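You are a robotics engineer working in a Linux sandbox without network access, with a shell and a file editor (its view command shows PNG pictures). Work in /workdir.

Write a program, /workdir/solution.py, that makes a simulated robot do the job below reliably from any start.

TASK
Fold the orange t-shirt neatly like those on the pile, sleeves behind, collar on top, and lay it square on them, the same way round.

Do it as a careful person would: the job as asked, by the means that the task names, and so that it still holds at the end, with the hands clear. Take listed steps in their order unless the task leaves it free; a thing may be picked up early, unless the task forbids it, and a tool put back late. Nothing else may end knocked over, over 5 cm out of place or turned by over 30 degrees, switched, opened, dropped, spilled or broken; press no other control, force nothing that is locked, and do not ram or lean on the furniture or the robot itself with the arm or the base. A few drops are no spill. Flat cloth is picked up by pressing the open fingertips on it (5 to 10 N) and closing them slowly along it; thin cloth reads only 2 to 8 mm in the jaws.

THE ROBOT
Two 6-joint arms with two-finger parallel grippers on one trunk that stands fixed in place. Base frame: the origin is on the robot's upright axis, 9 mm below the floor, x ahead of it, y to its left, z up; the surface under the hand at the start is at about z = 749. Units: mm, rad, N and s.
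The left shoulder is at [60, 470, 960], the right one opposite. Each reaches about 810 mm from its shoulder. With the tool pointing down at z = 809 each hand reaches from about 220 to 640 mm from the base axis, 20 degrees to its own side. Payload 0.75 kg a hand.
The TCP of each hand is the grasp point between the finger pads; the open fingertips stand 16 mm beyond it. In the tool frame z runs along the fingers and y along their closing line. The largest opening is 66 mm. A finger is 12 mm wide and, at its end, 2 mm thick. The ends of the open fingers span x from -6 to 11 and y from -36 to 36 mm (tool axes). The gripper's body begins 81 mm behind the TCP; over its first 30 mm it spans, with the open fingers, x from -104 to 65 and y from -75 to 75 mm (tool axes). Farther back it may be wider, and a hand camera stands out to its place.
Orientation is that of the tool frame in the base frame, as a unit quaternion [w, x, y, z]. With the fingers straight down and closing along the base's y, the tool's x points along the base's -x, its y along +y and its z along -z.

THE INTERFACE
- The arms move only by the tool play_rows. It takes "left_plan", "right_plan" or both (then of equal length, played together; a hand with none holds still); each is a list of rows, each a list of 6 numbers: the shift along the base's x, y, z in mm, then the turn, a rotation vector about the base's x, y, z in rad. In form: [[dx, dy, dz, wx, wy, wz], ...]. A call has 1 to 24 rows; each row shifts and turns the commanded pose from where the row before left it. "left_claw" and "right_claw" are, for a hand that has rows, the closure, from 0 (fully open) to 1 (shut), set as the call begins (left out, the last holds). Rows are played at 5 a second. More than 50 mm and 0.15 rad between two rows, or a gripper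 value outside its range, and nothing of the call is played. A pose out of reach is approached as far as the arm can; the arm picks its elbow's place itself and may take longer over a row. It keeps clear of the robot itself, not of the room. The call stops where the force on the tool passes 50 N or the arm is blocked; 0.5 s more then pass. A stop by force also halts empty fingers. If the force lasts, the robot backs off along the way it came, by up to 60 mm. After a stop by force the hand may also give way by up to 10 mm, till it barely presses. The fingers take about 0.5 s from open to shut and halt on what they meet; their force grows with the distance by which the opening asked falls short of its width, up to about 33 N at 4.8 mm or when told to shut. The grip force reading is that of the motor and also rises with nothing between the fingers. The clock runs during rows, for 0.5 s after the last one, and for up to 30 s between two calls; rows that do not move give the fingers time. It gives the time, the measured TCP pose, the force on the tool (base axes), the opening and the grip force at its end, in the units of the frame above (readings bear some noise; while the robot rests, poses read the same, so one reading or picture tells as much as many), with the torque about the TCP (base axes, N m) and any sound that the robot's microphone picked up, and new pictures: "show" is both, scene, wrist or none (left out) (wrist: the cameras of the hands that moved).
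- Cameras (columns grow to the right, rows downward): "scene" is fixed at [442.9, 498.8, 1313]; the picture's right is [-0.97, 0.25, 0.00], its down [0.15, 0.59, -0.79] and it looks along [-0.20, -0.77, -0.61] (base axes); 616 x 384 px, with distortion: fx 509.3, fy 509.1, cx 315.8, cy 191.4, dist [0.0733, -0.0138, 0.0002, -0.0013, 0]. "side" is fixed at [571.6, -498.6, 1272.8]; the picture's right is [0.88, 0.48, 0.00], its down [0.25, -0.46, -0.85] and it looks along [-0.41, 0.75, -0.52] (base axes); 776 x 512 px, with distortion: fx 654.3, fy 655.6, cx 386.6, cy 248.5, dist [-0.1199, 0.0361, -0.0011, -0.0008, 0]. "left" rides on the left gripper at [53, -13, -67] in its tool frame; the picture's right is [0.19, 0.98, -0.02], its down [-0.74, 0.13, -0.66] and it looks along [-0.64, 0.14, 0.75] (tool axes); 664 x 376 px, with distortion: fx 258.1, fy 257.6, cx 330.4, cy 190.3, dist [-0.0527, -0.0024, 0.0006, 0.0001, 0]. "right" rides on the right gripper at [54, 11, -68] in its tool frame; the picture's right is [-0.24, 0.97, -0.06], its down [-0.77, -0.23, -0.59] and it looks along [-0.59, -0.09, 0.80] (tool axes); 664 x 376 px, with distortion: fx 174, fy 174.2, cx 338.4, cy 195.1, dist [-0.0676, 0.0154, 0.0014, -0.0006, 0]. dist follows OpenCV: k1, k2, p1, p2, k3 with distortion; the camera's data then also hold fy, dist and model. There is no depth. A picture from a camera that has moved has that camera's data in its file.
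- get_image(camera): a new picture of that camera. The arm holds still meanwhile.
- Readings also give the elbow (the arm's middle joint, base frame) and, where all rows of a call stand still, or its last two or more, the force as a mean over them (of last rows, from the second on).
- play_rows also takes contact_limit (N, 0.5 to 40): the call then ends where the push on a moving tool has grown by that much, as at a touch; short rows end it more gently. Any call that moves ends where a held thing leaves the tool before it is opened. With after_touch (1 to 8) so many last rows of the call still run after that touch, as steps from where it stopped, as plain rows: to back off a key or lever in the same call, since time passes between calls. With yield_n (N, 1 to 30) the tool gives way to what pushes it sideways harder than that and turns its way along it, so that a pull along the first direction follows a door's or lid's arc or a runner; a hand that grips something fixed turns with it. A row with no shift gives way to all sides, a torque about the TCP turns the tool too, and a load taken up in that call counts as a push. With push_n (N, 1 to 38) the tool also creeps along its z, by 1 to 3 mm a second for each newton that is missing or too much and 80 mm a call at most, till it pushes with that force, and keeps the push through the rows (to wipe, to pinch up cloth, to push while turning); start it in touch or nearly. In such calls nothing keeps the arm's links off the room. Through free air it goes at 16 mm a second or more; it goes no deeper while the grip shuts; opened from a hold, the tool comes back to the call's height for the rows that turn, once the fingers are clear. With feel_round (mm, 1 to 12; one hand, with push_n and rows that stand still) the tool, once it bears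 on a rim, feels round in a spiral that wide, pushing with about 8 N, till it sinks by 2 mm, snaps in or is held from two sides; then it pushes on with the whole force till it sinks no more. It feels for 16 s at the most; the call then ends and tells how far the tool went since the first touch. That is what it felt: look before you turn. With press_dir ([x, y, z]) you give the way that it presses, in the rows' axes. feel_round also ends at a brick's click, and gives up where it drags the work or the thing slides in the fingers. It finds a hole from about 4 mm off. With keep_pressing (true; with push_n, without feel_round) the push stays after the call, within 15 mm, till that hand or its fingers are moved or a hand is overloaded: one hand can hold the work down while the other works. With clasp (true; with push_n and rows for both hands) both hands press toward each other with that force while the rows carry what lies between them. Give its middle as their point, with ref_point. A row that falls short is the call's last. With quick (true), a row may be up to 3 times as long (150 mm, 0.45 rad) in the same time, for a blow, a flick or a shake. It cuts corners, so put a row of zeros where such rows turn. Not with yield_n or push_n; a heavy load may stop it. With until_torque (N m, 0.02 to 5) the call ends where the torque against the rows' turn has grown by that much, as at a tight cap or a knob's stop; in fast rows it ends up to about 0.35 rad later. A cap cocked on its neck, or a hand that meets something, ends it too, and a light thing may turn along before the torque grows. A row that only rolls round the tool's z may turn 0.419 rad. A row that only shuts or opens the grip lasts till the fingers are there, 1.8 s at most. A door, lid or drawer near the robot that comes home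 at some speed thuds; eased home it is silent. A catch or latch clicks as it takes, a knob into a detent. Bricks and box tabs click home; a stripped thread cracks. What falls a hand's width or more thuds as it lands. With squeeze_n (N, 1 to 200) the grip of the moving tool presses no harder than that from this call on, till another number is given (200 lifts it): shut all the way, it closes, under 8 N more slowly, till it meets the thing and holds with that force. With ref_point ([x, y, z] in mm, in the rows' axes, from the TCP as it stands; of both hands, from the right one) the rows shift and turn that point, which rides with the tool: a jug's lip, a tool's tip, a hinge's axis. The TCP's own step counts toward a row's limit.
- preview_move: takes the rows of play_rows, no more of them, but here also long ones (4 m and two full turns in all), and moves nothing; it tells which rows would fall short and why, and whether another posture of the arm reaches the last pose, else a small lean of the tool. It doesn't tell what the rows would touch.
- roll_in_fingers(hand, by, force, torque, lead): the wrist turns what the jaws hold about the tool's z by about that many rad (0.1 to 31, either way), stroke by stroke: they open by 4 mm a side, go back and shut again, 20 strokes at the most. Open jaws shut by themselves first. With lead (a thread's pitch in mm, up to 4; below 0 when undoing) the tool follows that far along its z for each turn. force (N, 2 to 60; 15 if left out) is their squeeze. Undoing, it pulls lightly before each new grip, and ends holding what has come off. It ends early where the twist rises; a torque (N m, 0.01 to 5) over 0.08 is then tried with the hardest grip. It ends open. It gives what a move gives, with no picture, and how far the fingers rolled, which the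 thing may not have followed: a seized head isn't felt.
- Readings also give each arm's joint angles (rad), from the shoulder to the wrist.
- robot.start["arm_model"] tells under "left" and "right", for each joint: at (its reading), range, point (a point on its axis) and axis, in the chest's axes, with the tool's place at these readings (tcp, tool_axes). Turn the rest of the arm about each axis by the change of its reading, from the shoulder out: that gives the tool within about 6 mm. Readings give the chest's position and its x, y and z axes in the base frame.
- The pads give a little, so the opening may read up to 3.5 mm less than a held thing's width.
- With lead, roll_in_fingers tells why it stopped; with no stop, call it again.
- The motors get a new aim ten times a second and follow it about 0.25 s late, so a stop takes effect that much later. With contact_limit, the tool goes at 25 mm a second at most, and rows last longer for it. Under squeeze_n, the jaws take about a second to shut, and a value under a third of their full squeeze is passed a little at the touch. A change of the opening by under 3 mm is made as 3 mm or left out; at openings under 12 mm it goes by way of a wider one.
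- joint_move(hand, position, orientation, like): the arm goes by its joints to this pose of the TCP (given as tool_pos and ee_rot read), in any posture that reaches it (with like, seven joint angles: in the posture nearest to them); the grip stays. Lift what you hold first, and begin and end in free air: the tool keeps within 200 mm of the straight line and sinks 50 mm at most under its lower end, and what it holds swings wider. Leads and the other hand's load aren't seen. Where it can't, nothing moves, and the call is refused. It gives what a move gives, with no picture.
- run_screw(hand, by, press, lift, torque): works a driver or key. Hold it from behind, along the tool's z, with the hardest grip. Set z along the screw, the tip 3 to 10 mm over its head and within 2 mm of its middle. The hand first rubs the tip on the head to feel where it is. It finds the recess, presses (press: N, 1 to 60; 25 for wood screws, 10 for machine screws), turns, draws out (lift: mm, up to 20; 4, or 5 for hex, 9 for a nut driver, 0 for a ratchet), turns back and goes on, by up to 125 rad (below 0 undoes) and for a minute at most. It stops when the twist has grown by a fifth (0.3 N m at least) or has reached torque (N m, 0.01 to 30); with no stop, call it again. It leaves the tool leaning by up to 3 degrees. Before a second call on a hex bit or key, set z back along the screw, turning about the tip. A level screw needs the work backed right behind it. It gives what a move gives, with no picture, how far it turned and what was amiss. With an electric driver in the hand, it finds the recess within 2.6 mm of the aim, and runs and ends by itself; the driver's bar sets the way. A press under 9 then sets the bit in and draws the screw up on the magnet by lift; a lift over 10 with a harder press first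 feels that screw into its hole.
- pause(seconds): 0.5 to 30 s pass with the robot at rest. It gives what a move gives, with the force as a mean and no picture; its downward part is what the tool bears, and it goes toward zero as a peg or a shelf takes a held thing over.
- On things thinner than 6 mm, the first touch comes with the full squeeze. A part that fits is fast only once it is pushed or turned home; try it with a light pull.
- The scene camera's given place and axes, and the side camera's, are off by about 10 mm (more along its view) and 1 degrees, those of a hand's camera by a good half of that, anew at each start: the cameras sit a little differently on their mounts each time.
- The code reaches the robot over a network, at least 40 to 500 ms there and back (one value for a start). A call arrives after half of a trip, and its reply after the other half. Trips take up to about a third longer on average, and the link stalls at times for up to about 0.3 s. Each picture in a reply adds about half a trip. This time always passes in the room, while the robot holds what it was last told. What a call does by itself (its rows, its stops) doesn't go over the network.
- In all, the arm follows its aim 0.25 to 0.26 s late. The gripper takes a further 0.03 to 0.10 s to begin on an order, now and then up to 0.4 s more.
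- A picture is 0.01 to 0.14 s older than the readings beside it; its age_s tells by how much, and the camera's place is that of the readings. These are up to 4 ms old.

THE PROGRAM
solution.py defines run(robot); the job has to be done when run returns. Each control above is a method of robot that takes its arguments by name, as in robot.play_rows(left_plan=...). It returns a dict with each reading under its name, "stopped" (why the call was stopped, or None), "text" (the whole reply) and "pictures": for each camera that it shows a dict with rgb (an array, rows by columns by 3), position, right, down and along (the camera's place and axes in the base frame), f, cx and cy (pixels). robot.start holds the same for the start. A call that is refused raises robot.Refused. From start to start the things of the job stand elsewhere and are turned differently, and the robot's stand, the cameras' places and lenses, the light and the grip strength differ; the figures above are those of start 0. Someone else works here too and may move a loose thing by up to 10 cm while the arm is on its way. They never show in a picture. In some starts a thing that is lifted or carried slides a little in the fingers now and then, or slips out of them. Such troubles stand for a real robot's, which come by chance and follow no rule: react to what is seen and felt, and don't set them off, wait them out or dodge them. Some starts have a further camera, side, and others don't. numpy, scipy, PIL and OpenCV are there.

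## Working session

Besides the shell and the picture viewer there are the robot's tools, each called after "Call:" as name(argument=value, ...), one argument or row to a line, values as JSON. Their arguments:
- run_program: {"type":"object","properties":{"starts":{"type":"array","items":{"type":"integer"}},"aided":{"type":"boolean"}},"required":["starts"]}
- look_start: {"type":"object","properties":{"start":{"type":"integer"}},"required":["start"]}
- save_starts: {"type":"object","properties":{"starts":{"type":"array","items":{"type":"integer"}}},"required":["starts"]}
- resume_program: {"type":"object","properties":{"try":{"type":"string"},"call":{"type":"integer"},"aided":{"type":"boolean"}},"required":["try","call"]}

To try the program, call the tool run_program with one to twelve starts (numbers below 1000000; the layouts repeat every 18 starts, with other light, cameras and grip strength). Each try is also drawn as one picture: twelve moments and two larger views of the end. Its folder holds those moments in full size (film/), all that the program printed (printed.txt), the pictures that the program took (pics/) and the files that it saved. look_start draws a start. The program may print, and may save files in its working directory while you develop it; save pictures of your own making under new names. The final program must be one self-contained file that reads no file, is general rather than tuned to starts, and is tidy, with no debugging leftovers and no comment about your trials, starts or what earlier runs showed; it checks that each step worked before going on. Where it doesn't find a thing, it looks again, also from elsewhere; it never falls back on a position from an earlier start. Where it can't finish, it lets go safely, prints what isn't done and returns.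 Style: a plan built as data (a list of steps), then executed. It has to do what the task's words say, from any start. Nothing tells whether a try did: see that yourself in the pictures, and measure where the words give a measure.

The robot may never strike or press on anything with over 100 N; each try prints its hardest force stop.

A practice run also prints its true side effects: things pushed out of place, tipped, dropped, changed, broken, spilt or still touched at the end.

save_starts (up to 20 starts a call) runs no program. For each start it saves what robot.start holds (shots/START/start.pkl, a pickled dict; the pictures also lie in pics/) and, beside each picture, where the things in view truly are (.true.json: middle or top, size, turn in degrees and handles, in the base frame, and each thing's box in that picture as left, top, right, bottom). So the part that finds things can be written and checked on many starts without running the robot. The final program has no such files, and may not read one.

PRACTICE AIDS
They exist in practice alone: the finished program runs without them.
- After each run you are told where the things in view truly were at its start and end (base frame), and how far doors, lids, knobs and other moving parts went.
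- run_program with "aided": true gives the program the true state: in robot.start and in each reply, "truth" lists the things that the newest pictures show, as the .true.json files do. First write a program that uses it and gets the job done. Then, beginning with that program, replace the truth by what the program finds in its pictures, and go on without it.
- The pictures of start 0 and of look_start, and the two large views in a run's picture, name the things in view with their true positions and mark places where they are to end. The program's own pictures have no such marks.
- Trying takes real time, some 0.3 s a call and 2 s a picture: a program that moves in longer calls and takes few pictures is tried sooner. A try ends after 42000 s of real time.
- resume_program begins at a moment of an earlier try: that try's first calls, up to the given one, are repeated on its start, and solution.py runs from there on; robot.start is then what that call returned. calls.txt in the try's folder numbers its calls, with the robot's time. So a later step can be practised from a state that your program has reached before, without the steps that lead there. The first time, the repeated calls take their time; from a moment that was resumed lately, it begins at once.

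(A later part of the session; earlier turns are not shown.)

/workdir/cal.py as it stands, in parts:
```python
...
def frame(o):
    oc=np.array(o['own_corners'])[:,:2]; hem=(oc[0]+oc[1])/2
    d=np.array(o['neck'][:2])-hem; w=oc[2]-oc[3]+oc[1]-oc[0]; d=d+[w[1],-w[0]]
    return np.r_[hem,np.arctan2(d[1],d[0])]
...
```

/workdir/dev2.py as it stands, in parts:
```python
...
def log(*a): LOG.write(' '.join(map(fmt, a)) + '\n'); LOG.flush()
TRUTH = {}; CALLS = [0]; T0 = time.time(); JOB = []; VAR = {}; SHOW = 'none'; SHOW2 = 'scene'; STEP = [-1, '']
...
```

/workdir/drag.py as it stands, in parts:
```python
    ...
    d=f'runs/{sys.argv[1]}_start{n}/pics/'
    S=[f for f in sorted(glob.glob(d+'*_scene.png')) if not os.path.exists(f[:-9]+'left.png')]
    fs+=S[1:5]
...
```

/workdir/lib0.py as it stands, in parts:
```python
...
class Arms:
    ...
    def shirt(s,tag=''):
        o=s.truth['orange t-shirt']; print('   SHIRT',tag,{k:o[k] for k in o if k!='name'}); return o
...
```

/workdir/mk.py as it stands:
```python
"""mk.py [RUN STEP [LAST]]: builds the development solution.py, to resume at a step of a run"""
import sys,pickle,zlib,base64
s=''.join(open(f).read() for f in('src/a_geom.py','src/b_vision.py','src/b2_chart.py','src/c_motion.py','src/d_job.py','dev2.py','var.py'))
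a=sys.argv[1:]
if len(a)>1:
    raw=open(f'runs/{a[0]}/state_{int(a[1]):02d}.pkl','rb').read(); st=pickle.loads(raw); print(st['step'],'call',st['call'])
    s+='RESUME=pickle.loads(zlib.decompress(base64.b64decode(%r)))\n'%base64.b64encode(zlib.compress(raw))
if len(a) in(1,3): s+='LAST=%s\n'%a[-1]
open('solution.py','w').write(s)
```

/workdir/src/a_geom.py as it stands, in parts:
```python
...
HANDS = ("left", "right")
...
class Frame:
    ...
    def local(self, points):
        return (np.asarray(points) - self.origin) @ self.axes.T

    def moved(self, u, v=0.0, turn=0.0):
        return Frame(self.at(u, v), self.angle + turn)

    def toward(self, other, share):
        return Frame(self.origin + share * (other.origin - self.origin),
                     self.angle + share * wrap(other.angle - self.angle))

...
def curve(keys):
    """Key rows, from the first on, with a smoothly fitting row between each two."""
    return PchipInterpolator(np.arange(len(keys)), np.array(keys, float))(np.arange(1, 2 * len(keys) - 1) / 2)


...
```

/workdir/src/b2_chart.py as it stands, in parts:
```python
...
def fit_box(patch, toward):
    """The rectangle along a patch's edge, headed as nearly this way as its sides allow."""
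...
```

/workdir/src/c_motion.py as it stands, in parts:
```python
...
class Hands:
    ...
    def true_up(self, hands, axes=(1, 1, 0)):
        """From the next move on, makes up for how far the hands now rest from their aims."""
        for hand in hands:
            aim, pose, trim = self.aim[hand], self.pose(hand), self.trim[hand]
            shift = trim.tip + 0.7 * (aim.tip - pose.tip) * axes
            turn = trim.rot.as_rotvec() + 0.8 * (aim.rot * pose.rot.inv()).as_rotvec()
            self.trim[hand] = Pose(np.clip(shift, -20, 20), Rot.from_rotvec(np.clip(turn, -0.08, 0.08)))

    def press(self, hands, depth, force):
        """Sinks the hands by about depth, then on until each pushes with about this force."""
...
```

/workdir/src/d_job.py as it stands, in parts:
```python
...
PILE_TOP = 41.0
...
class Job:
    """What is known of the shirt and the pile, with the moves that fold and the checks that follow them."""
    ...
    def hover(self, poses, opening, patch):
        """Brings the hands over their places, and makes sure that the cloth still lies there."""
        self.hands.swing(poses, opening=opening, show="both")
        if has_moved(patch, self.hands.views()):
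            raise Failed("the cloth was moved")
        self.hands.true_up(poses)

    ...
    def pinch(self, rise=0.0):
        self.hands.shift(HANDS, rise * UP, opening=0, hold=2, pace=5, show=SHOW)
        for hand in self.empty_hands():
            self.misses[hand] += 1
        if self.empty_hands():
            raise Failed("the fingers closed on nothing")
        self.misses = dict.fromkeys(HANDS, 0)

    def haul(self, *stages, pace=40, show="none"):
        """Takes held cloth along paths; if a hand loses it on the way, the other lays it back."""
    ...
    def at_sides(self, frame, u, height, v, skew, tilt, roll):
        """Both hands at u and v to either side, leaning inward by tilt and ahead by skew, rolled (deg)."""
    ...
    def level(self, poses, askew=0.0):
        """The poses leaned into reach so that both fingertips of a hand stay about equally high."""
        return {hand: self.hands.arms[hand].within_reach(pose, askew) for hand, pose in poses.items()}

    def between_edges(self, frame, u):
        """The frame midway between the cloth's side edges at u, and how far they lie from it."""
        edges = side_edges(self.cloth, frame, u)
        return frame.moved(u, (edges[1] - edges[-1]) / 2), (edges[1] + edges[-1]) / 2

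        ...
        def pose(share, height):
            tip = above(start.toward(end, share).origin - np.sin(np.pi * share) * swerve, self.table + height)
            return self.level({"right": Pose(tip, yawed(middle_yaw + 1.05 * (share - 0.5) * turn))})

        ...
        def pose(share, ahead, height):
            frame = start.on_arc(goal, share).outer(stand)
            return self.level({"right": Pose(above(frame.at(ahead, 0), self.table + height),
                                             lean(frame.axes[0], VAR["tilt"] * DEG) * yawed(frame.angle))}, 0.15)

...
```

View /workdir/v/m.png

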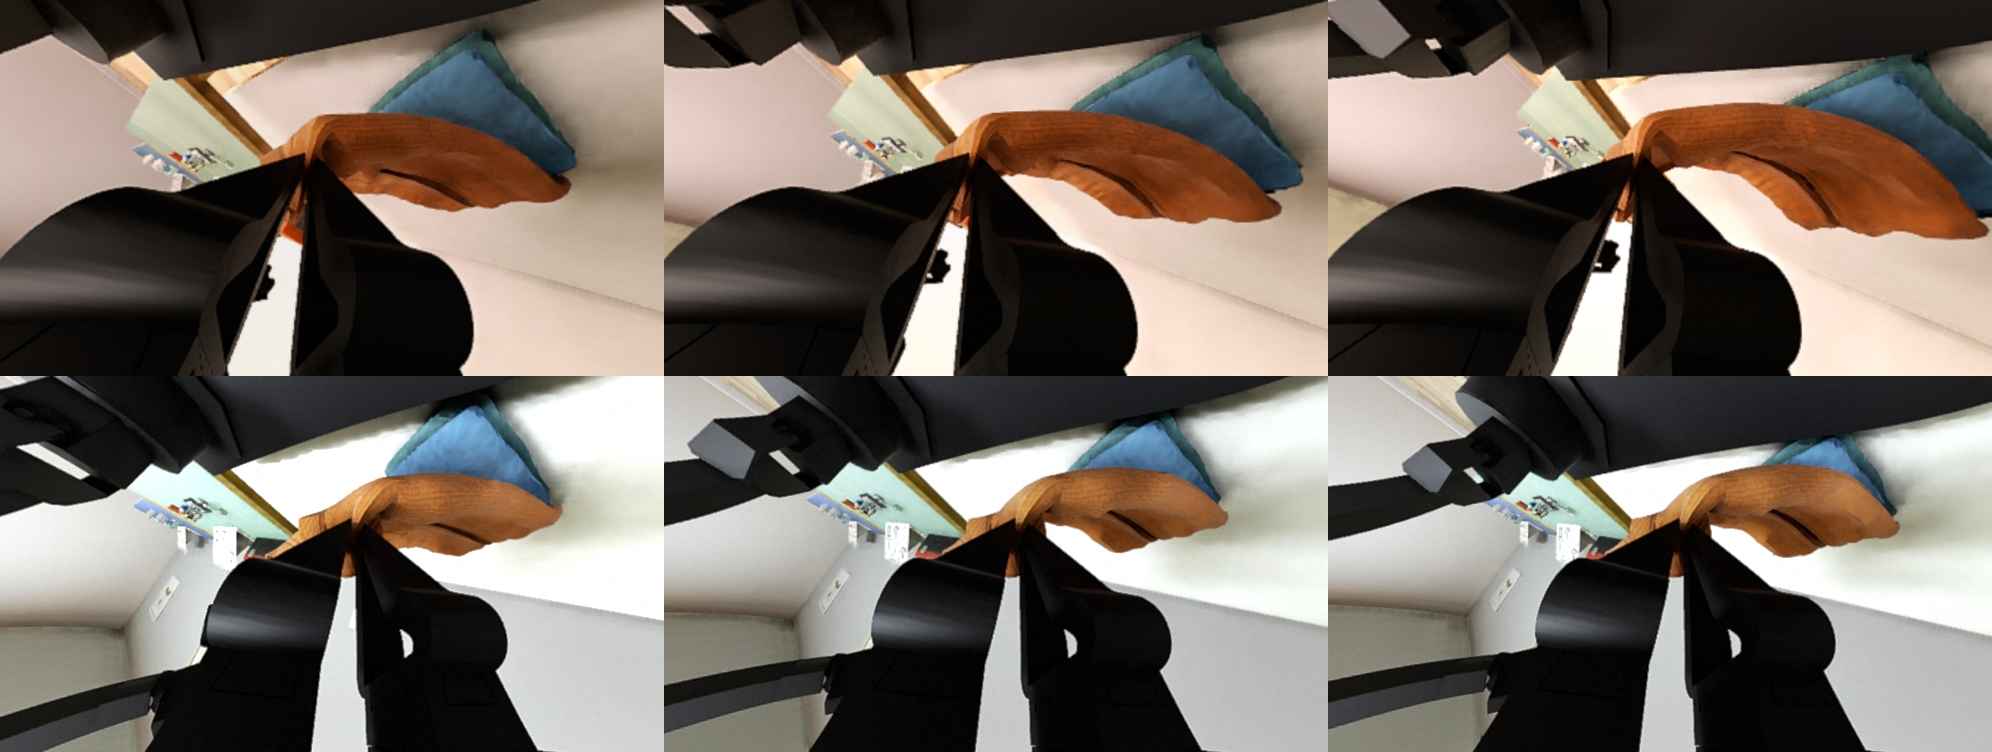

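```bash
cd /workdir && python - <<'E'
import cv2,numpy as np
a=cv2.imread('runs/031_start3/pics/109_scene.png'); b=cv2.imread('runs/031_start3/pics/105_scene.png'); c=cv2.imread('runs/031_start3/pics/111_scene.png')
f=lambda im:cv2.resize(im[170:384,60:290],None,fx=2.6,fy=2.6,interpolation=cv2.INTER_CUBIC)
g=lambda im:(255*(im/255.)**0.7).astype('u1')
cv2.imwrite('v/m.png',g(np.hstack([f(b),f(a),f(c)])))
E
grep -n "fold_onto\|haul" runs/031_start3/log.txt | tail -24 | cut -c1-200
```

```text
228:88 press<fold_onto_pile l t 229.1 aim [437.  45. 742.] err [ 1.5  0.3 10.1] rot [-0.4 -0.4 -0.3] z [ 14. -16. -98.] q [  3.  45. -74.] Fz 7.5 w 44.0   1614
229:88 press<fold_onto_pile r t 229.1 aim [519. -56. 741.] err [ 4.7 -2.3  9.6] rot [ 0.2  0.  -0.4] z [  9.  23. -97.] q [   5.   55. -163.] Fz 7.7 w 44.0   1614
234:90 haul<fold_onto_pile<atte l t 232.8 aim [434.  40. 847.] err [ 5.3 -2.6 -8.6] rot [ 1.1 -0.  -0.2] z [ 24. -24. -94.] q [  1.  45. -48.] Fz -1.0 w 3.5   1682
235:90 haul<fold_onto_pile<atte r t 232.8 aim [519. -64. 847.] err [  0.1   3.5 -11.9] rot [-0.   0.1  0.6] z [ -2.  38. -92.] q [  18.   64. -148.] Fz -1.8 w 3.5   1682
236:91 haul<fold_onto_pile<atte l t 235.3 aim [342. -41. 852.] err [ 4.3 -0.6 -5.3] rot [ 2.1 -0.5  0.1] z [ 35. -36. -87.] q [-14.  34.  -8.] Fz -1.8 w 3.5   1720
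237:91 haul<fold_onto_pile<atte r t 235.3 aim [ 429. -144.  852.] err [-0.5  4.2 -4.7] rot [ 0.2 -0.  -0.4] z [-29.  41. -87.] q [  30.   68. -148.] Fz -1.1 w 3.5   1720
238:92 haul<fold_onto_pile<atte l t 238.1 aim [ 186. -171.  914.] err [7.6 1.5 0.8] rot [ 2.5 -2.   0.3] z [ 33. -45. -83.] q [-19.  54.  36.] Fz -0.6 w 3.5   1769
239:92 haul<fold_onto_pile<atte r t 238.1 aim [ 272. -275.  914.] err [6.2 7.6 8. ] rot [ 1.1 -1.7 -0.5] z [-39.  40. -83.] q [  31.   72. -130.] Fz -0.6 w 3.5   1769
240:93 haul<fold_onto_pile<atte l t 240.3 aim [ 176. -180.  984.] err [  2.1  -2.9 -20.2] rot [2.8 0.4 0.7] z [ 31. -53. -79.] q [-15.  56.  57.] Fz -2.9 w 3.5   1810
241:93 haul<fold_onto_pile<atte r t 240.3 aim [ 262. -283.  984.] err [-1.4 -1.1 -2.7] rot [-0.2 -0.5 -0.5] z [-39.  40. -83.] q [  28.   84. -100.] Fz -2.9 w 3.5   1810
244:94 haul<fold_onto_pile<atte l t 242.4 aim [ 156. -196.  984.] err [ 0.  -3.5 -1.9] rot [ 0.1 -0.   0.3] z [ 30. -58. -76.] q [-17.  50.  60.] Fz 0.2 w 3.5   1840
245:94 haul<fold_onto_pile<atte r t 242.4 aim [ 243. -299.  984.] err [3.  0.5 4.8] rot [-0.1 -0.7 -0.7] z [-39.  40. -83.] q [  27.   86. -100.] Fz 0.7 w 3.5   1840
248:95 haul<fold_onto_pile<atte l t 244.8 aim [ 137. -212.  984.] err [ 0.4 -1.4  4.7] rot [-0.6  0.2 -0.1] z [ 28. -63. -72.] q [-17.  46.  62.] Fz 0.8 w 3.5   1885
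249:95 haul<fold_onto_pile<atte r t 244.8 aim [ 223. -315.  984.] err [ 0.2 -0.6  4.9] rot [ 0.2 -0.2 -0.3] z [-39.  40. -83.] q [  27.   88. -102.] Fz 0.1 w 3.5   1885
252:96 haul<fold_onto_pile<atte l t 246.9 aim [ 118. -228.  984.] err [-0.4 -1.4 16.3] rot [-1.3  0.1  0.1] z [ 25. -70. -67.] q [-19.  41.  64.] Fz 1.6 w 3.5   1920
253:96 haul<fold_onto_pile<atte r t 246.9 aim [ 204. -331.  984.] err [ 1.3 -0.6  5.2] rot [ 0.2 -0.4 -0.3] z [-39.  40. -83.] q [  26.   90. -104.] Fz 0.4 w 3.5   1920
254:97 haul<fold_onto_pile<atte l t 250.3 aim [ 272. -100.  939.] err [-7.8 -2.   5.7] rot [-0.2  0.7 -0.9] z [ 38. -41. -83.] q [-16.  46.  58.] Fz -0.7 w 3.2   1958
255:97 haul<fold_onto_pile<atte r t 250.3 aim [ 358. -203.  939.] err [-2.7 -4.1  1.4] rot [-0.4  0.1  0.1] z [-34.  45. -83.] q [ 31.  76. -93.] Fz -1.1 w 3.5   1958
256:98 haul<fold_onto_pile<atte l t 253.8 aim [364. -23. 813.] err [-8.2  1.2 23.2] rot [-1.2  2.3 -1.4] z [ 46. -41. -79.] q [-27.  17. 127.] Fz 2.1 w 3.2   2007
257:98 haul<fold_onto_pile<atte r t 253.8 aim [ 450. -126.  813.] err [-3.3 -6.8 -4.9] rot [-2.2 -0.5  0.3] z [-32.  52. -79.] q [ 36.  67. -31.] Fz 1.3 w 3.5   2007
258:99 shift<fold_onto_pile l t 255.9 aim [364. -23. 813.] err [-8.4  2.3 21.8] rot [-1.5  2.5 -1.1] z [ 46. -41. -79.] q [-28.  17. 129.] Fz 2.8 w 20.2   2031
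259:99 shift<fold_onto_pile r t 255.9 aim [ 450. -126.  813.] err [-1.8 -6.  -5.2] rot [-2.3 -0.4 -0.2] z [-32.  52. -79.] q [ 36.  67. -31.] Fz 1.7 w 20.5   2031
260:100 fold_onto_pile<attempt<r l t 258.0 aim [324.  16. 884.] err [-2.9  7.7  6.7] rot [ 0.   3.2 -0.5] z [ 37. -34. -87.] q [-10.  33. 111.] Fz -3.8 w 20.2   2047
261:100 fold_onto_pile<attempt<r r t 258.0 aim [ 481. -172.  884.] err [ -4.3  -3.7 -15.3] rot [-2.5  1.1  0.3] z [-26.  42. -87.] q [ 26.  77. -24.] Fz -2.9 w 20.5   2047
```

View /workdir/v/m.png

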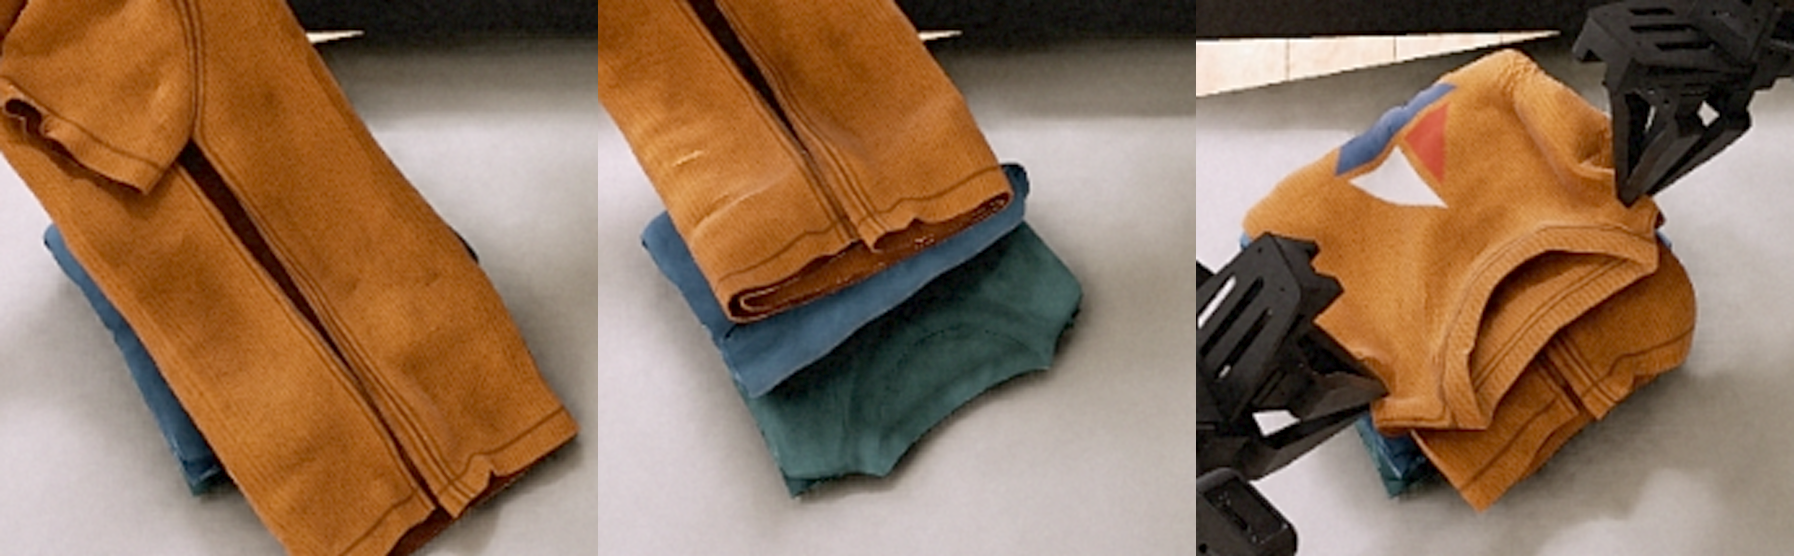

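```bash
cd /workdir && cat > var.py <<'E'
def variant(k):
    return dict(low=58,tilt=15,dent=12)
def exp_fold(self):
    strip, grip, opening = fit_box(self.cloth, self.shirt.angle + np.pi), 34, 44
    lane, half = self.between_edges(strip.frame, grip - strip.length / 2)
    self.hover(self.level(self.at_sides(lane, 0, 40, half + 12 - opening / 2, 2, 12, -70)), opening, self.cloth)
    self.hands.press(HANDS, 38, 7)
    self.pinch(-4)
    v, edge, hang = half - 8, self.pile.frame.moved(self.pile.length / 2), 195
    top, back, ahead = PILE_TOP + hang, grip - strip.length + 115, edge.local(lane.origin)[0]
    log('#back',back,ahead,strip,v)
    lift = [self.at_sides(lane, 0, 8, v, 2, 12, -70), self.at_sides(lane, 0, 45, v, 4, 15, -60),
            self.at_sides(lane.toward(edge.moved(ahead), 0.5), -5, PILE_TOP + VAR["low"], v, 5, 20, -50)]
    draw = [self.at_sides(edge, u, PILE_TOP + height, *rest) for u, height, *rest in curve(
        [(ahead - 5, VAR["low"], v, 5, 20, -50), (0.2 * back, VAR["low"] + 5, v, 4, 30, -35), (0.6 * back, VAR["low"] + 25, v, 0, 34, -20),
         (0.95 * back, 125, v, -4, 34, 0)])]
    self.haul(lift, draw[:2], draw[2:], pace=30, show=SHOW2)
    self.hands.true_up(HANDS, (1, 1, 1))
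    for u,h in ((0,150),(0,175),(0,195),(-12,200),(-25,205),(-25,230),(-20,255),(0,285),(30,315),(80,345)):
        self.haul([self.at_sides(edge, back+u, PILE_TOP+h, v, -5, 34, 25)], pace=25, show="scene")
    raise SystemExit
Job.fold_onto_pile=exp_fold
_r=run
def run(robot):
    try: _r(robot)
    except SystemExit: pass
E
python mk.py 031_start3 9 9; sed -n 83,87p runs/031_start3/calls.txt | cut -c1-150
```

```text
fold the shirt in half on the pile call 84
83 215.1 s play_rows
84 217.3 s play_rows
85 223.9 s play_rows
86 226.6 s play_rows
87 227.9 s play_rows
```

Call:
resume_program(
  try="031_start3",
  call=84,
  aided=true,
)

```text
start 3: the program ran to its end; ended at 255 s after 18 calls; force stops 0; side effects: kid pile was pushed out of place; kid tee is still touched; picture: runs/032_start3/film.png
truly, at the start (base frame, mm): orange t-shirt middle [443.0, 148.0, 750.0], its own corners (two of the hem, then the upper outer ends) [[209.0, -16.0, 749.0], [213.0, 317.0, 750.0], [560.0, 399.0, 750.0], [554.0, -106.0, 750.0]], the middle of its top edge [645.0, 145.0, 749.0], 100% lying open; folded blue kids t-shirt middle [487.0, -297.0, 778.0]; folded teal kids t-shirt middle [479.0, -294.0, 757.0]
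truly, at the end (base frame, mm): orange t-shirt middle [287.0, -174.0, 968.0], its own corners (two of the hem, then the upper outer ends) [[343.0, -123.0, 796.0], [352.0, -140.0, 794.0], [242.0, -145.0, 1074.0], [301.0, -169.0, 992.0]], the middle of its top edge [253.0, -200.0, 1150.0], 13% lying open; folded blue kids t-shirt middle [351.0, -123.0, 777.0]; folded teal kids t-shirt middle [349.0, -124.0, 757.0]
```

```bash
cd /workdir; grep '#back' runs/032_start3/log.txt; cat > seq.py <<'E'
"""seq.py RUN_start x0 x1 y0 y1 scale cols [first]: the scene-only pictures"""
import sys,glob,os,cv2,numpy as np
d=f'runs/{sys.argv[1]}/pics/'; x0,x1,y0,y1=map(int,sys.argv[2:6]); k=float(sys.argv[6]); cols=int(sys.argv[7])
S=[f for f in sorted(glob.glob(d+'*_scene.png'))][int(sys.argv[8]) if len(sys.argv)>8 else 0:]
ims=[]
for f in S:
    im=cv2.resize(cv2.imread(f)[y0:y1,x0:x1],None,fx=k,fy=k,interpolation=cv2.INTER_CUBIC); im=(255*(im/255.)**0.75).astype('u1')
    cv2.putText(im,f[-13:-10],(3,14),0,0.45,(255,0,0),2); ims.append(im)
while len(ims)%cols: ims.append(ims[0]*0)
cv2.imwrite('v/m.png',np.vstack([np.hstack(ims[i:i+cols]) for i in range(0,len(ims),cols)]))
E
python seq.py 032_start3 20 270 80 384 1.15 6 3
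```

```text
#back -271.5 72.3 Box(616,104 39.1° 421x144) 67.3
```

View /workdir/v/m.png

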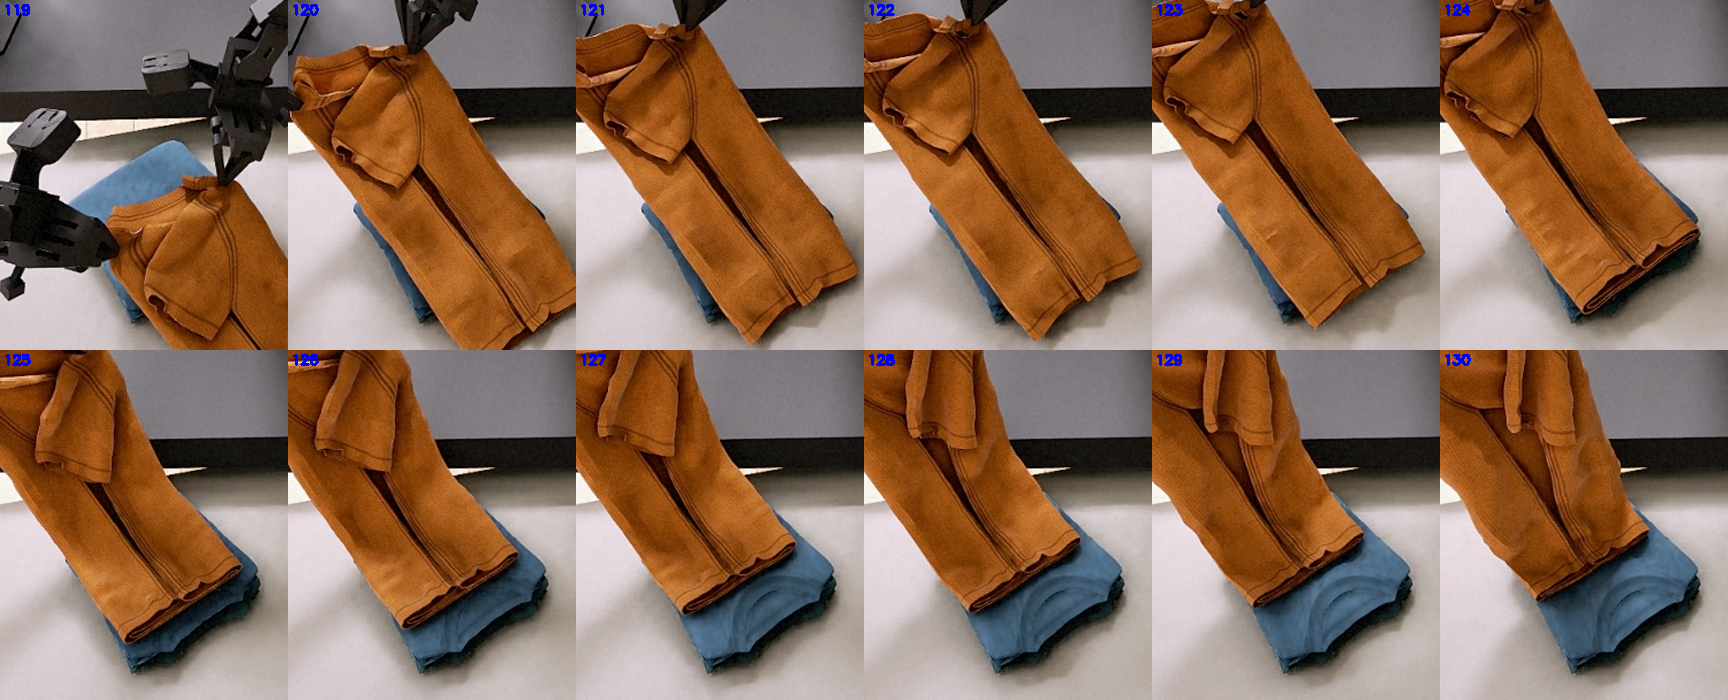

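```bash
cd /workdir && sed -i 's/for u,h in .*/for u,h in ((0,195),(-12,203),(-25,208),(-25,230),(-15,255),(10,285),(40,315),(80,345),(60,200)):/' var.py && python mk.py 031_start3 9 9
```

```text
fold the shirt in half on the pile call 84
```

Call:
resume_program(
  try="031_start3",
  call=84,
  aided=true,
)

```text
start 3: the program ran to its end; ended at 256 s after 18 calls; force stops 0; side effects: kid pile was pushed out of place; kid tee is still touched; picture: runs/033_start3/film.png
truly, at the start (base frame, mm): orange t-shirt middle [443.0, 148.0, 750.0], its own corners (two of the hem, then the upper outer ends) [[209.0, -16.0, 749.0], [213.0, 317.0, 750.0], [560.0, 399.0, 750.0], [554.0, -106.0, 750.0]], the middle of its top edge [645.0, 145.0, 749.0], 100% lying open; folded blue kids t-shirt middle [487.0, -297.0, 778.0]; folded teal kids t-shirt middle [479.0, -294.0, 757.0]
truly, at the end (base frame, mm): orange t-shirt middle [312.0, -139.0, 876.0], its own corners (two of the hem, then the upper outer ends) [[425.0, -44.0, 771.0], [443.0, -56.0, 780.0], [234.0, -141.0, 950.0], [309.0, -179.0, 886.0]], the middle of its top edge [238.0, -206.0, 1014.0], 28% lying open; folded blue kids t-shirt middle [345.0, -127.0, 783.0]; folded teal kids t-shirt middle [349.0, -124.0, 757.0]
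```

```bash
cd /workdir; python seq.py 033_start3 20 270 80 384 1.15 5 4
```

```text
(no output)
```

View /workdir/v/m.png

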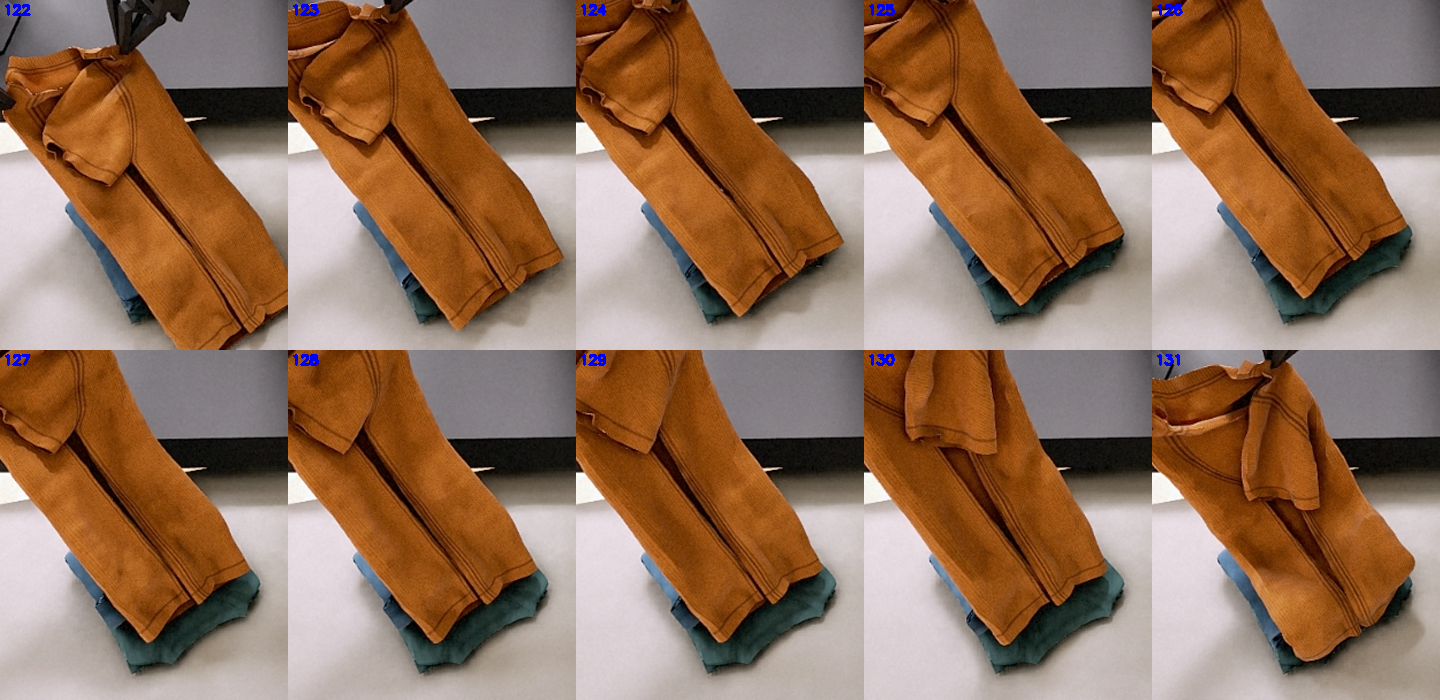

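```bash
cd /workdir && grep -h "haul" runs/033_start3/log.txt | tail -4 | cut -c1-170; python - <<'E'
s=open('var.py').read()
a=s.index("    lift = ["); b=s.index("    raise SystemExit")
s=s[:a]+'''    L=strip.length-grip
    P=lambda keys:[self.at_sides(edge, u, PILE_TOP + height, v, *rest) for u, height, *rest in keys]
    lift = [self.at_sides(lane, 0, 8, v, 2, 12, -70), self.at_sides(lane, 0, 45, v, 4, 15, -60),
            self.at_sides(lane, 0, 130, v, 5, 24, -35), self.at_sides(lane, 0, 250, v, 2, 34, -5)]
    self.haul(lift, [self.at_sides(lane, 10, L-30, v, 0, 38, 10)], pace=25, show=SHOW2)
    self.haul(P([(ahead+10,L+25,0,42,15)]), pace=14, show=SHOW2)
    self.hands.true_up(HANDS, (1, 1, 1))
    self.haul(P([(-10,L+20,0,42,15)]), pace=8, show="both")
    for u,h in ((-20,L-12),(-70,L-35),(-130,L-70),(-195,L-130),(-255,L-190)):
        self.haul(P([(u,h,-3,38,20)]), pace=14, show="both")
'''+s[b:]
open('var.py','w').write(s)
E
python mk.py 031_start3 9 9
```

```text
101 haul<exp_fold<attempt l t 252.7 aim [ 237. -129. 1134.] err [  0.5 -13.2 -15.1] rot [2.2 1.  0.7] z [ 32. -65. -69.] q [-8. 61. 45.] Fz -0.3 w 3.2   514
101 haul<exp_fold<attempt r t 252.7 aim [ 323. -232. 1134.] err [ 2.6 -2.4  0.4] rot [-0.3 -1.1 -1.1] z [-39.  40. -83.] q [ 31. 108. -79.] Fz -4.7 w 3.5   514
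102 haul<exp_fold<attempt l t 255.2 aim [ 222. -142.  989.] err [ 1.8 -3.7  7.9] rot [0.1 0.1 0.6] z [ 32. -46. -83.] q [-13.  58.  52.] Fz 1.7 w 3.2   581
102 haul<exp_fold<attempt r t 255.2 aim [ 308. -245.  989.] err [1.1 2.3 5.6] rot [-0.1 -1.2 -0.7] z [-39.  40. -83.] q [ 29.  85. -95.] Fz 1.8 w 3.5   581
fold the shirt in half on the pile call 84
```

Call:
resume_program(
  try="031_start3",
  call=84,
  aided=true,
)

```text
start 3: the program ran to its end; ended at 260 s after 15 calls; force stops 0; side effects: kid pile was pushed out of place; kid tee is still touched; picture: runs/034_start3/film.png
truly, at the start (base frame, mm): orange t-shirt middle [443.0, 148.0, 750.0], its own corners (two of the hem, then the upper outer ends) [[209.0, -16.0, 749.0], [213.0, 317.0, 750.0], [560.0, 399.0, 750.0], [554.0, -106.0, 750.0]], the middle of its top edge [645.0, 145.0, 749.0], 100% lying open; folded blue kids t-shirt middle [487.0, -297.0, 778.0]; folded teal kids t-shirt middle [479.0, -294.0, 757.0]
truly, at the end (base frame, mm): orange t-shirt middle [264.0, -184.0, 858.0], its own corners (two of the hem, then the upper outer ends) [[310.0, 8.0, 749.0], [449.0, -196.0, 749.0], [249.0, -200.0, 894.0], [235.0, -176.0, 840.0]], the middle of its top edge [196.0, -222.0, 1008.0], 40% lying open; folded blue kids t-shirt middle [353.0, -122.0, 776.0]; folded teal kids t-shirt middle [349.0, -124.0, 757.0]
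```

```bash
cd /workdir; python seq.py 034_start3 20 320 60 384 1.15 5 2;  grep -h "haul\|RISK\|TROUB" runs/034_start3/log.txt | tail -16 | cut -c1-4,28-170
```

```text
92 ht 237.3 aim [ 443.   53. 1104.] err [  4.1 -10.8  -9.2] rot [ 3.  -0.3  0.1] z [ 39. -48. -79.] q [ 4. 61.  3.] Fz -3.3 w 3.2   112
92 ht 237.3 aim [ 528.  -52. 1104.] err [ 11.6   1.3 -18.4] rot [-0.3 -0.7 -0.4] z [ 23.  72. -66.] q [ 30.  58. -84.] Fz -1.9 w 3.5   112
93 ht 240.0 aim [ 447.   47. 1200.] err [ 5.3 -9.   0.5] rot [ 2.  -0.5  0.5] z [ 46. -54. -70.] q [ 4. 71.  9.] Fz -7.0 w 3.2   133
93 ht 240.0 aim [ 533.  -57. 1200.] err [ 14.1   6.7 -19.6] rot [-0.5 -0.7 -0.6] z [ 45.  74. -50.] q [ 22.  48. -68.] Fz -3.3 w 3.5   133
94 ht 244.2 aim [ 376.  -13. 1195.] err [ 5.7 -3.8 -6. ] rot [ 1.5 -0.1  0.7] z [ 45. -55. -70.] q [-3. 68. 20.] Fz -0.5 w 3.2   160
94 ht 244.2 aim [ 463. -116. 1195.] err [0.4 4.8 5.9] rot [ 0.4 -0.7 -0.5] z [ 11.  73. -68.] q [ 33.  78. -72.] Fz 0.7 w 3.5   160
95 ht 246.7 aim [ 369.  -19. 1163.] err [3.1 0.4 6.4] rot [ 0.2 -0.7  0.4] z [ 38. -52. -77.] q [-1. 70. 23.] Fz 2.3 w 3.2   176
95 ht 246.7 aim [ 455. -122. 1163.] err [-4.9  0.7 20.3] rot [ 1.5 -2.  -0.4] z [  2.  67. -75.] q [ 32.  84. -73.] Fz 3.2 w 3.2   176
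96 ht 249.3 aim [ 330.  -51. 1140.] err [0.5 0.3 3.2] rot [ 0.6 -0.4  0.3] z [ 37. -49. -79.] q [-5. 70. 29.] Fz 0.8 w 3.2   194
96 ht 249.3 aim [ 417. -154. 1140.] err [-3.5  1.2 19.2] rot [ 0.8 -1.3 -1.1] z [-24.  56. -79.] q [ 36. 101. -74.] Fz -6.4 w 3.2   194
97 ht 252.2 aim [ 284.  -89. 1105.] err [1.3 2.9 2.5] rot [ 0.8 -0.7  0.2] z [ 37. -49. -79.] q [-10.  66.  37.] Fz -3.8 w 3.2   223
97 ht 252.2 aim [ 370. -193. 1105.] err [-0.6  5.4 14.8] rot [ 0.6 -0.6 -0.8] z [-42.  45. -79.] q [ 36. 106. -81.] Fz 2.3 w 3.2   223
98 ht 255.4 aim [ 234. -131. 1045.] err [1.8 1.7 6.2] rot [ 0.4 -0.8  0.1] z [ 37. -49. -79.] q [-16.  60.  47.] Fz 1.8 w 3.2   254
98 ht 255.4 aim [ 321. -234. 1045.] err [-4.   1.  19.8] rot [ 0.9 -0.8 -0.9] z [-42.  45. -79.] q [ 34.  96. -93.] Fz 1.5 w 3.2   254
99 ht 258.6 aim [ 188. -169.  985.] err [ 3.1  6.6 -1.6] rot [ 1.6 -0.8  0.3] z [ 37. -49. -79.] q [-21.  56.  56.] Fz -1.1 w 3.2   286
99 ht 258.6 aim [ 274. -273.  985.] err [-3.7  1.2 22. ] rot [ 1.  -1.3 -0.6] z [-42.  45. -79.] q [  32.   88. -103.] Fz 0.7 w 3.2   286
```

View /workdir/v/m.png

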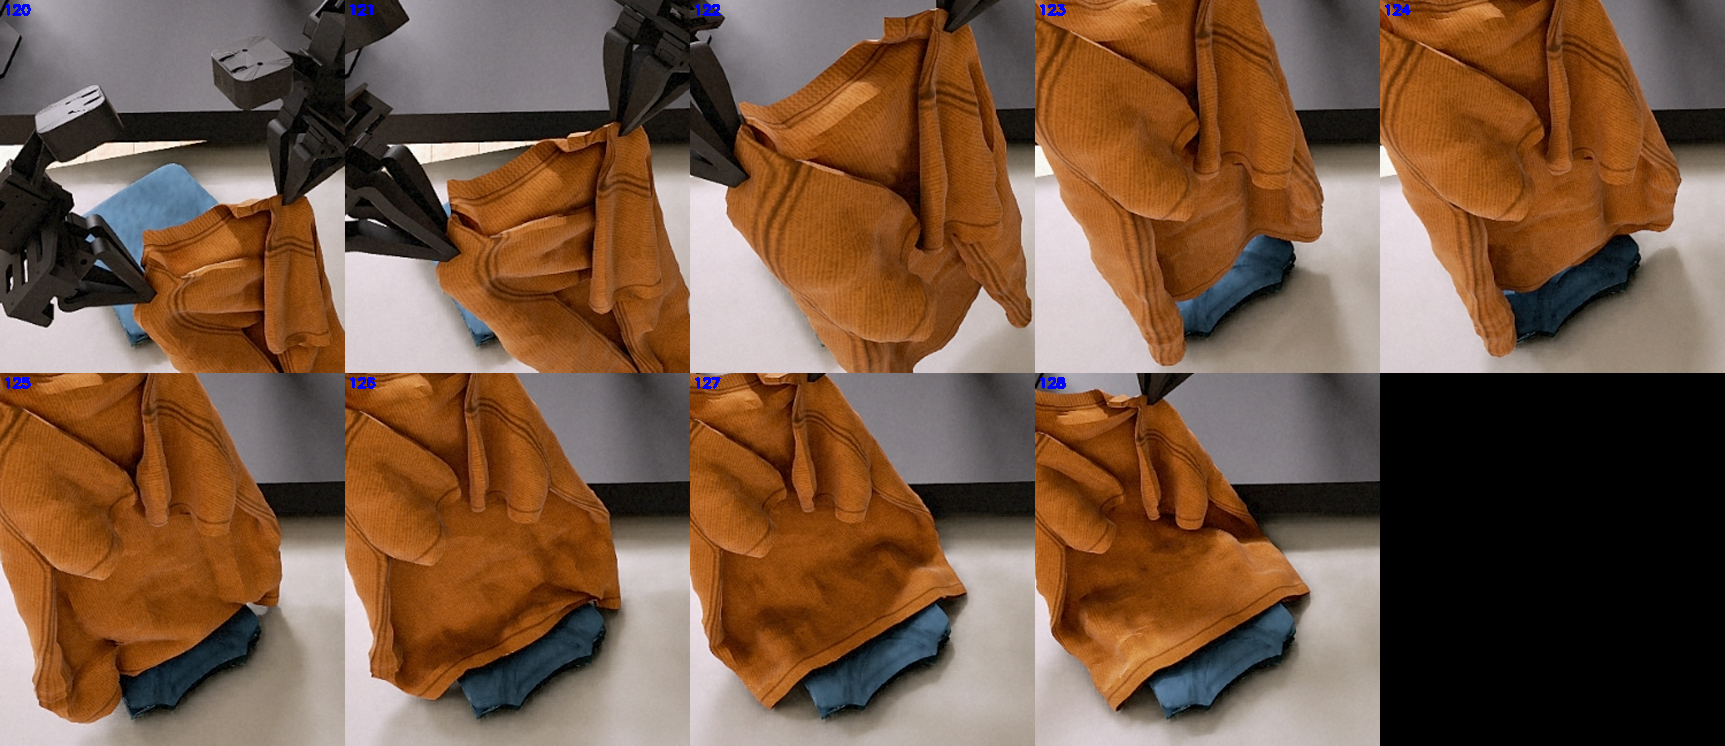

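```bash
cd /workdir && python - <<'E'
s=open('var.py').read()
a=s.index("    lift = ["); b=s.index("    raise SystemExit")
s=s[:a]+'''    def tell():
        b=TRUTH['folded blue kids t-shirt']; o=TRUTH['orange t-shirt']; C=np.array(o['own_corners'][:2])
        log('#blue u',edge.local((self.hands.pose('left').tip+self.hands.pose('right').tip)[:2]/2),'top',b['top_z']-self.table,'mid',edge.local(b['centre'][:2]),b['centre'][2]-self.table,'front',edge.local(np.array(b['corners'])[:,:2])[:,0].max(),'hem',edge.local(C[:,:2]).mean(0),C[:,2].mean()-self.table)
    tell()
    lift = [self.at_sides(lane, 0, 8, v, 2, 12, -70), self.at_sides(lane, 0, 45, v, 4, 15, -60),
            self.at_sides(lane.toward(edge.moved(ahead), 0.5), -5, PILE_TOP + 58, v, 5, 20, -50)]
    self.haul(lift, pace=30)
    for k in [(-20,60,5,26,-42),(-90,62,4,30,-35),(-170,70,0,34,-25),(-260,85,-4,34,-20),(-300,92,-4,34,-20),(-330,95,-4,34,-20),(-352,95,-4,34,-20),(-372,95,-4,34,-20),(-345,150,-4,34,0),(-300,195,-4,34,20)]:
        self.haul(P([k]), pace=25, show="scene"); tell()
'''+s[b:]
open('var.py','w').write(s)
E
python mk.py 031_start3 9 9
```

```text
fold the shirt in half on the pile call 84
```

Call:
resume_program(
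  try="031_start3",
  call=84,
  aided=true,
)

```text
start 3: the program ran to its end; ended at 252 s after 17 calls; force stops 0; side effects: kid pile was pushed out of place; kid tee is still touched; picture: runs/035_start3/film.png
truly, at the start (base frame, mm): orange t-shirt middle [443.0, 148.0, 750.0], its own corners (two of the hem, then the upper outer ends) [[209.0, -16.0, 749.0], [213.0, 317.0, 750.0], [560.0, 399.0, 750.0], [554.0, -106.0, 750.0]], the middle of its top edge [645.0, 145.0, 749.0], 100% lying open; folded blue kids t-shirt middle [487.0, -297.0, 778.0]; folded teal kids t-shirt middle [479.0, -294.0, 757.0]
truly, at the end (base frame, mm): orange t-shirt middle [267.0, -201.0, 865.0], its own corners (two of the hem, then the upper outer ends) [[405.0, -78.0, 810.0], [411.0, -93.0, 803.0], [182.0, -208.0, 931.0], [263.0, -272.0, 935.0]], the middle of its top edge [167.0, -259.0, 1002.0], 33% lying open; folded blue kids t-shirt middle [350.0, -124.0, 776.0]; folded teal kids t-shirt middle [349.0, -124.0, 757.0]
```

```bash
cd /workdir; python seq.py 035_start3 20 320 60 384 1.15 5 2;  grep -h "#blue\|RISK\|TROUB" runs/035_start3/log.txt; grep -h "haul" runs/035_start3/log.txt | tail -8 | cut -c1-4,28-270
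```

```text
#blue u [75.7  5. ] top 41.2 mid [-97.5  -1.1] 28.2 front -6.0 hem [455.9 -12. ] 23.2
   RISK right [520. -58. 756.] [  11.   61. -162.] True 11.1
   RISK right [520. -58. 793.] [  14.   64. -151.] True 10.9
#blue u [-17.5  -2.4] top 41.2 mid [-97.5  -1.1] 28.2 front -6.0 hem [329.2  -4. ] 23.2
#blue u [-86.3  -1.1] top 41.2 mid [-98.1  -1.8] 28.2 front -7.5 hem [266.9  -2.9] 23.2
#blue u [-165.7   -1.1] top 42.2 mid [-100.3   -1.3] 29.2 front -11.2 hem [187.2   3.8] 22.2
#blue u [-254.7   -1.6] top 42.2 mid [-101.7   -1.4] 28.2 front -13.4 hem [95.  -2.1] 18.2
#blue u [-294.7   -2.3] top 44.2 mid [-101.7   -1.4] 29.2 front -14.8 hem [55.4 -7.5] 23.7
#blue u [-323.7   -4. ] top 42.2 mid [-102.4   -0.8] 28.2 front -15.6 hem [25.7 -4.1] 48.7
#blue u [-346.    -2.5] top 40.2 mid [-101.7   -1.4] 28.2 front -13.4 hem [ 1.4 -7.4] 58.2
#blue u [-366.    -3.1] top 41.2 mid [-101.7   -1.4] 28.2 front -13.4 hem [-17.2  -8.7] 59.2
#blue u [-343.5   -2.3] top 41.2 mid [-101.7   -1.4] 28.2 front -13.4 hem [-29.   -8.7] 59.2
#blue u [-298.4   -4.4] top 41.2 mid [-101.7   -1.4] 28.2 front -13.4 hem [-32.5  -9. ] 58.7
98 ht 246.3 aim [ 114. -232.  884.] err [ 6.4 -0.6  1.1] rot [ 1.6 -1.6  0.6] z [ 28. -61. -74.] q [-24.  43.  25.] Fz 0.5 w 3.2   226
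98 ht 246.3 aim [ 200. -335.  884.] err [ 6.   4.4 13.2] rot [ 1.2 -1.2 -1.1] z [-39.  40. -83.] q [  29.   70. -160.] Fz -1.4 w 3.5   226
99 ht 247.8 aim [  98. -244.  884.] err [ 8.  -2.7  5.2] rot [ 1.  -1.2  0.8] z [ 25. -68. -69.] q [-26.  36.  28.] Fz 2.3 w 3.2   243
99 ht 247.8 aim [ 185. -348.  884.] err [ 5.3  5.6 13.5] rot [ 1.3 -1.3 -1.1] z [-39.  40. -83.] q [  28.   71. -161.] Fz -1.3 w 3.5   243
100  t 249.7 aim [ 119. -227.  939.] err [  2.5  -3.2 -20.2] rot [ 3.5 -2.   0.4] z [ 27. -65. -71.] q [-22.  45.  42.] Fz -2.9 w 3.2   270
100  t 249.7 aim [ 205. -330.  939.] err [ 2.8  1.6 10. ] rot [ 1.3 -1.2 -1.3] z [-39.  40. -83.] q [  28.   81. -133.] Fz -2.5 w 3.5   270
101  t 251.5 aim [ 154. -198.  984.] err [  4.8  -6.1 -18.8] rot [ 4.5 -1.7  0.4] z [ 30. -59. -75.] q [-18.  55.  54.] Fz -3.3 w 3.2   293
101  t 251.5 aim [ 240. -302.  984.] err [3.2 1.3 7.7] rot [ 0.7 -2.5 -1.5] z [-39.  40. -83.] q [  28.   85. -105.] Fz -2.7 w 3.5   293
```

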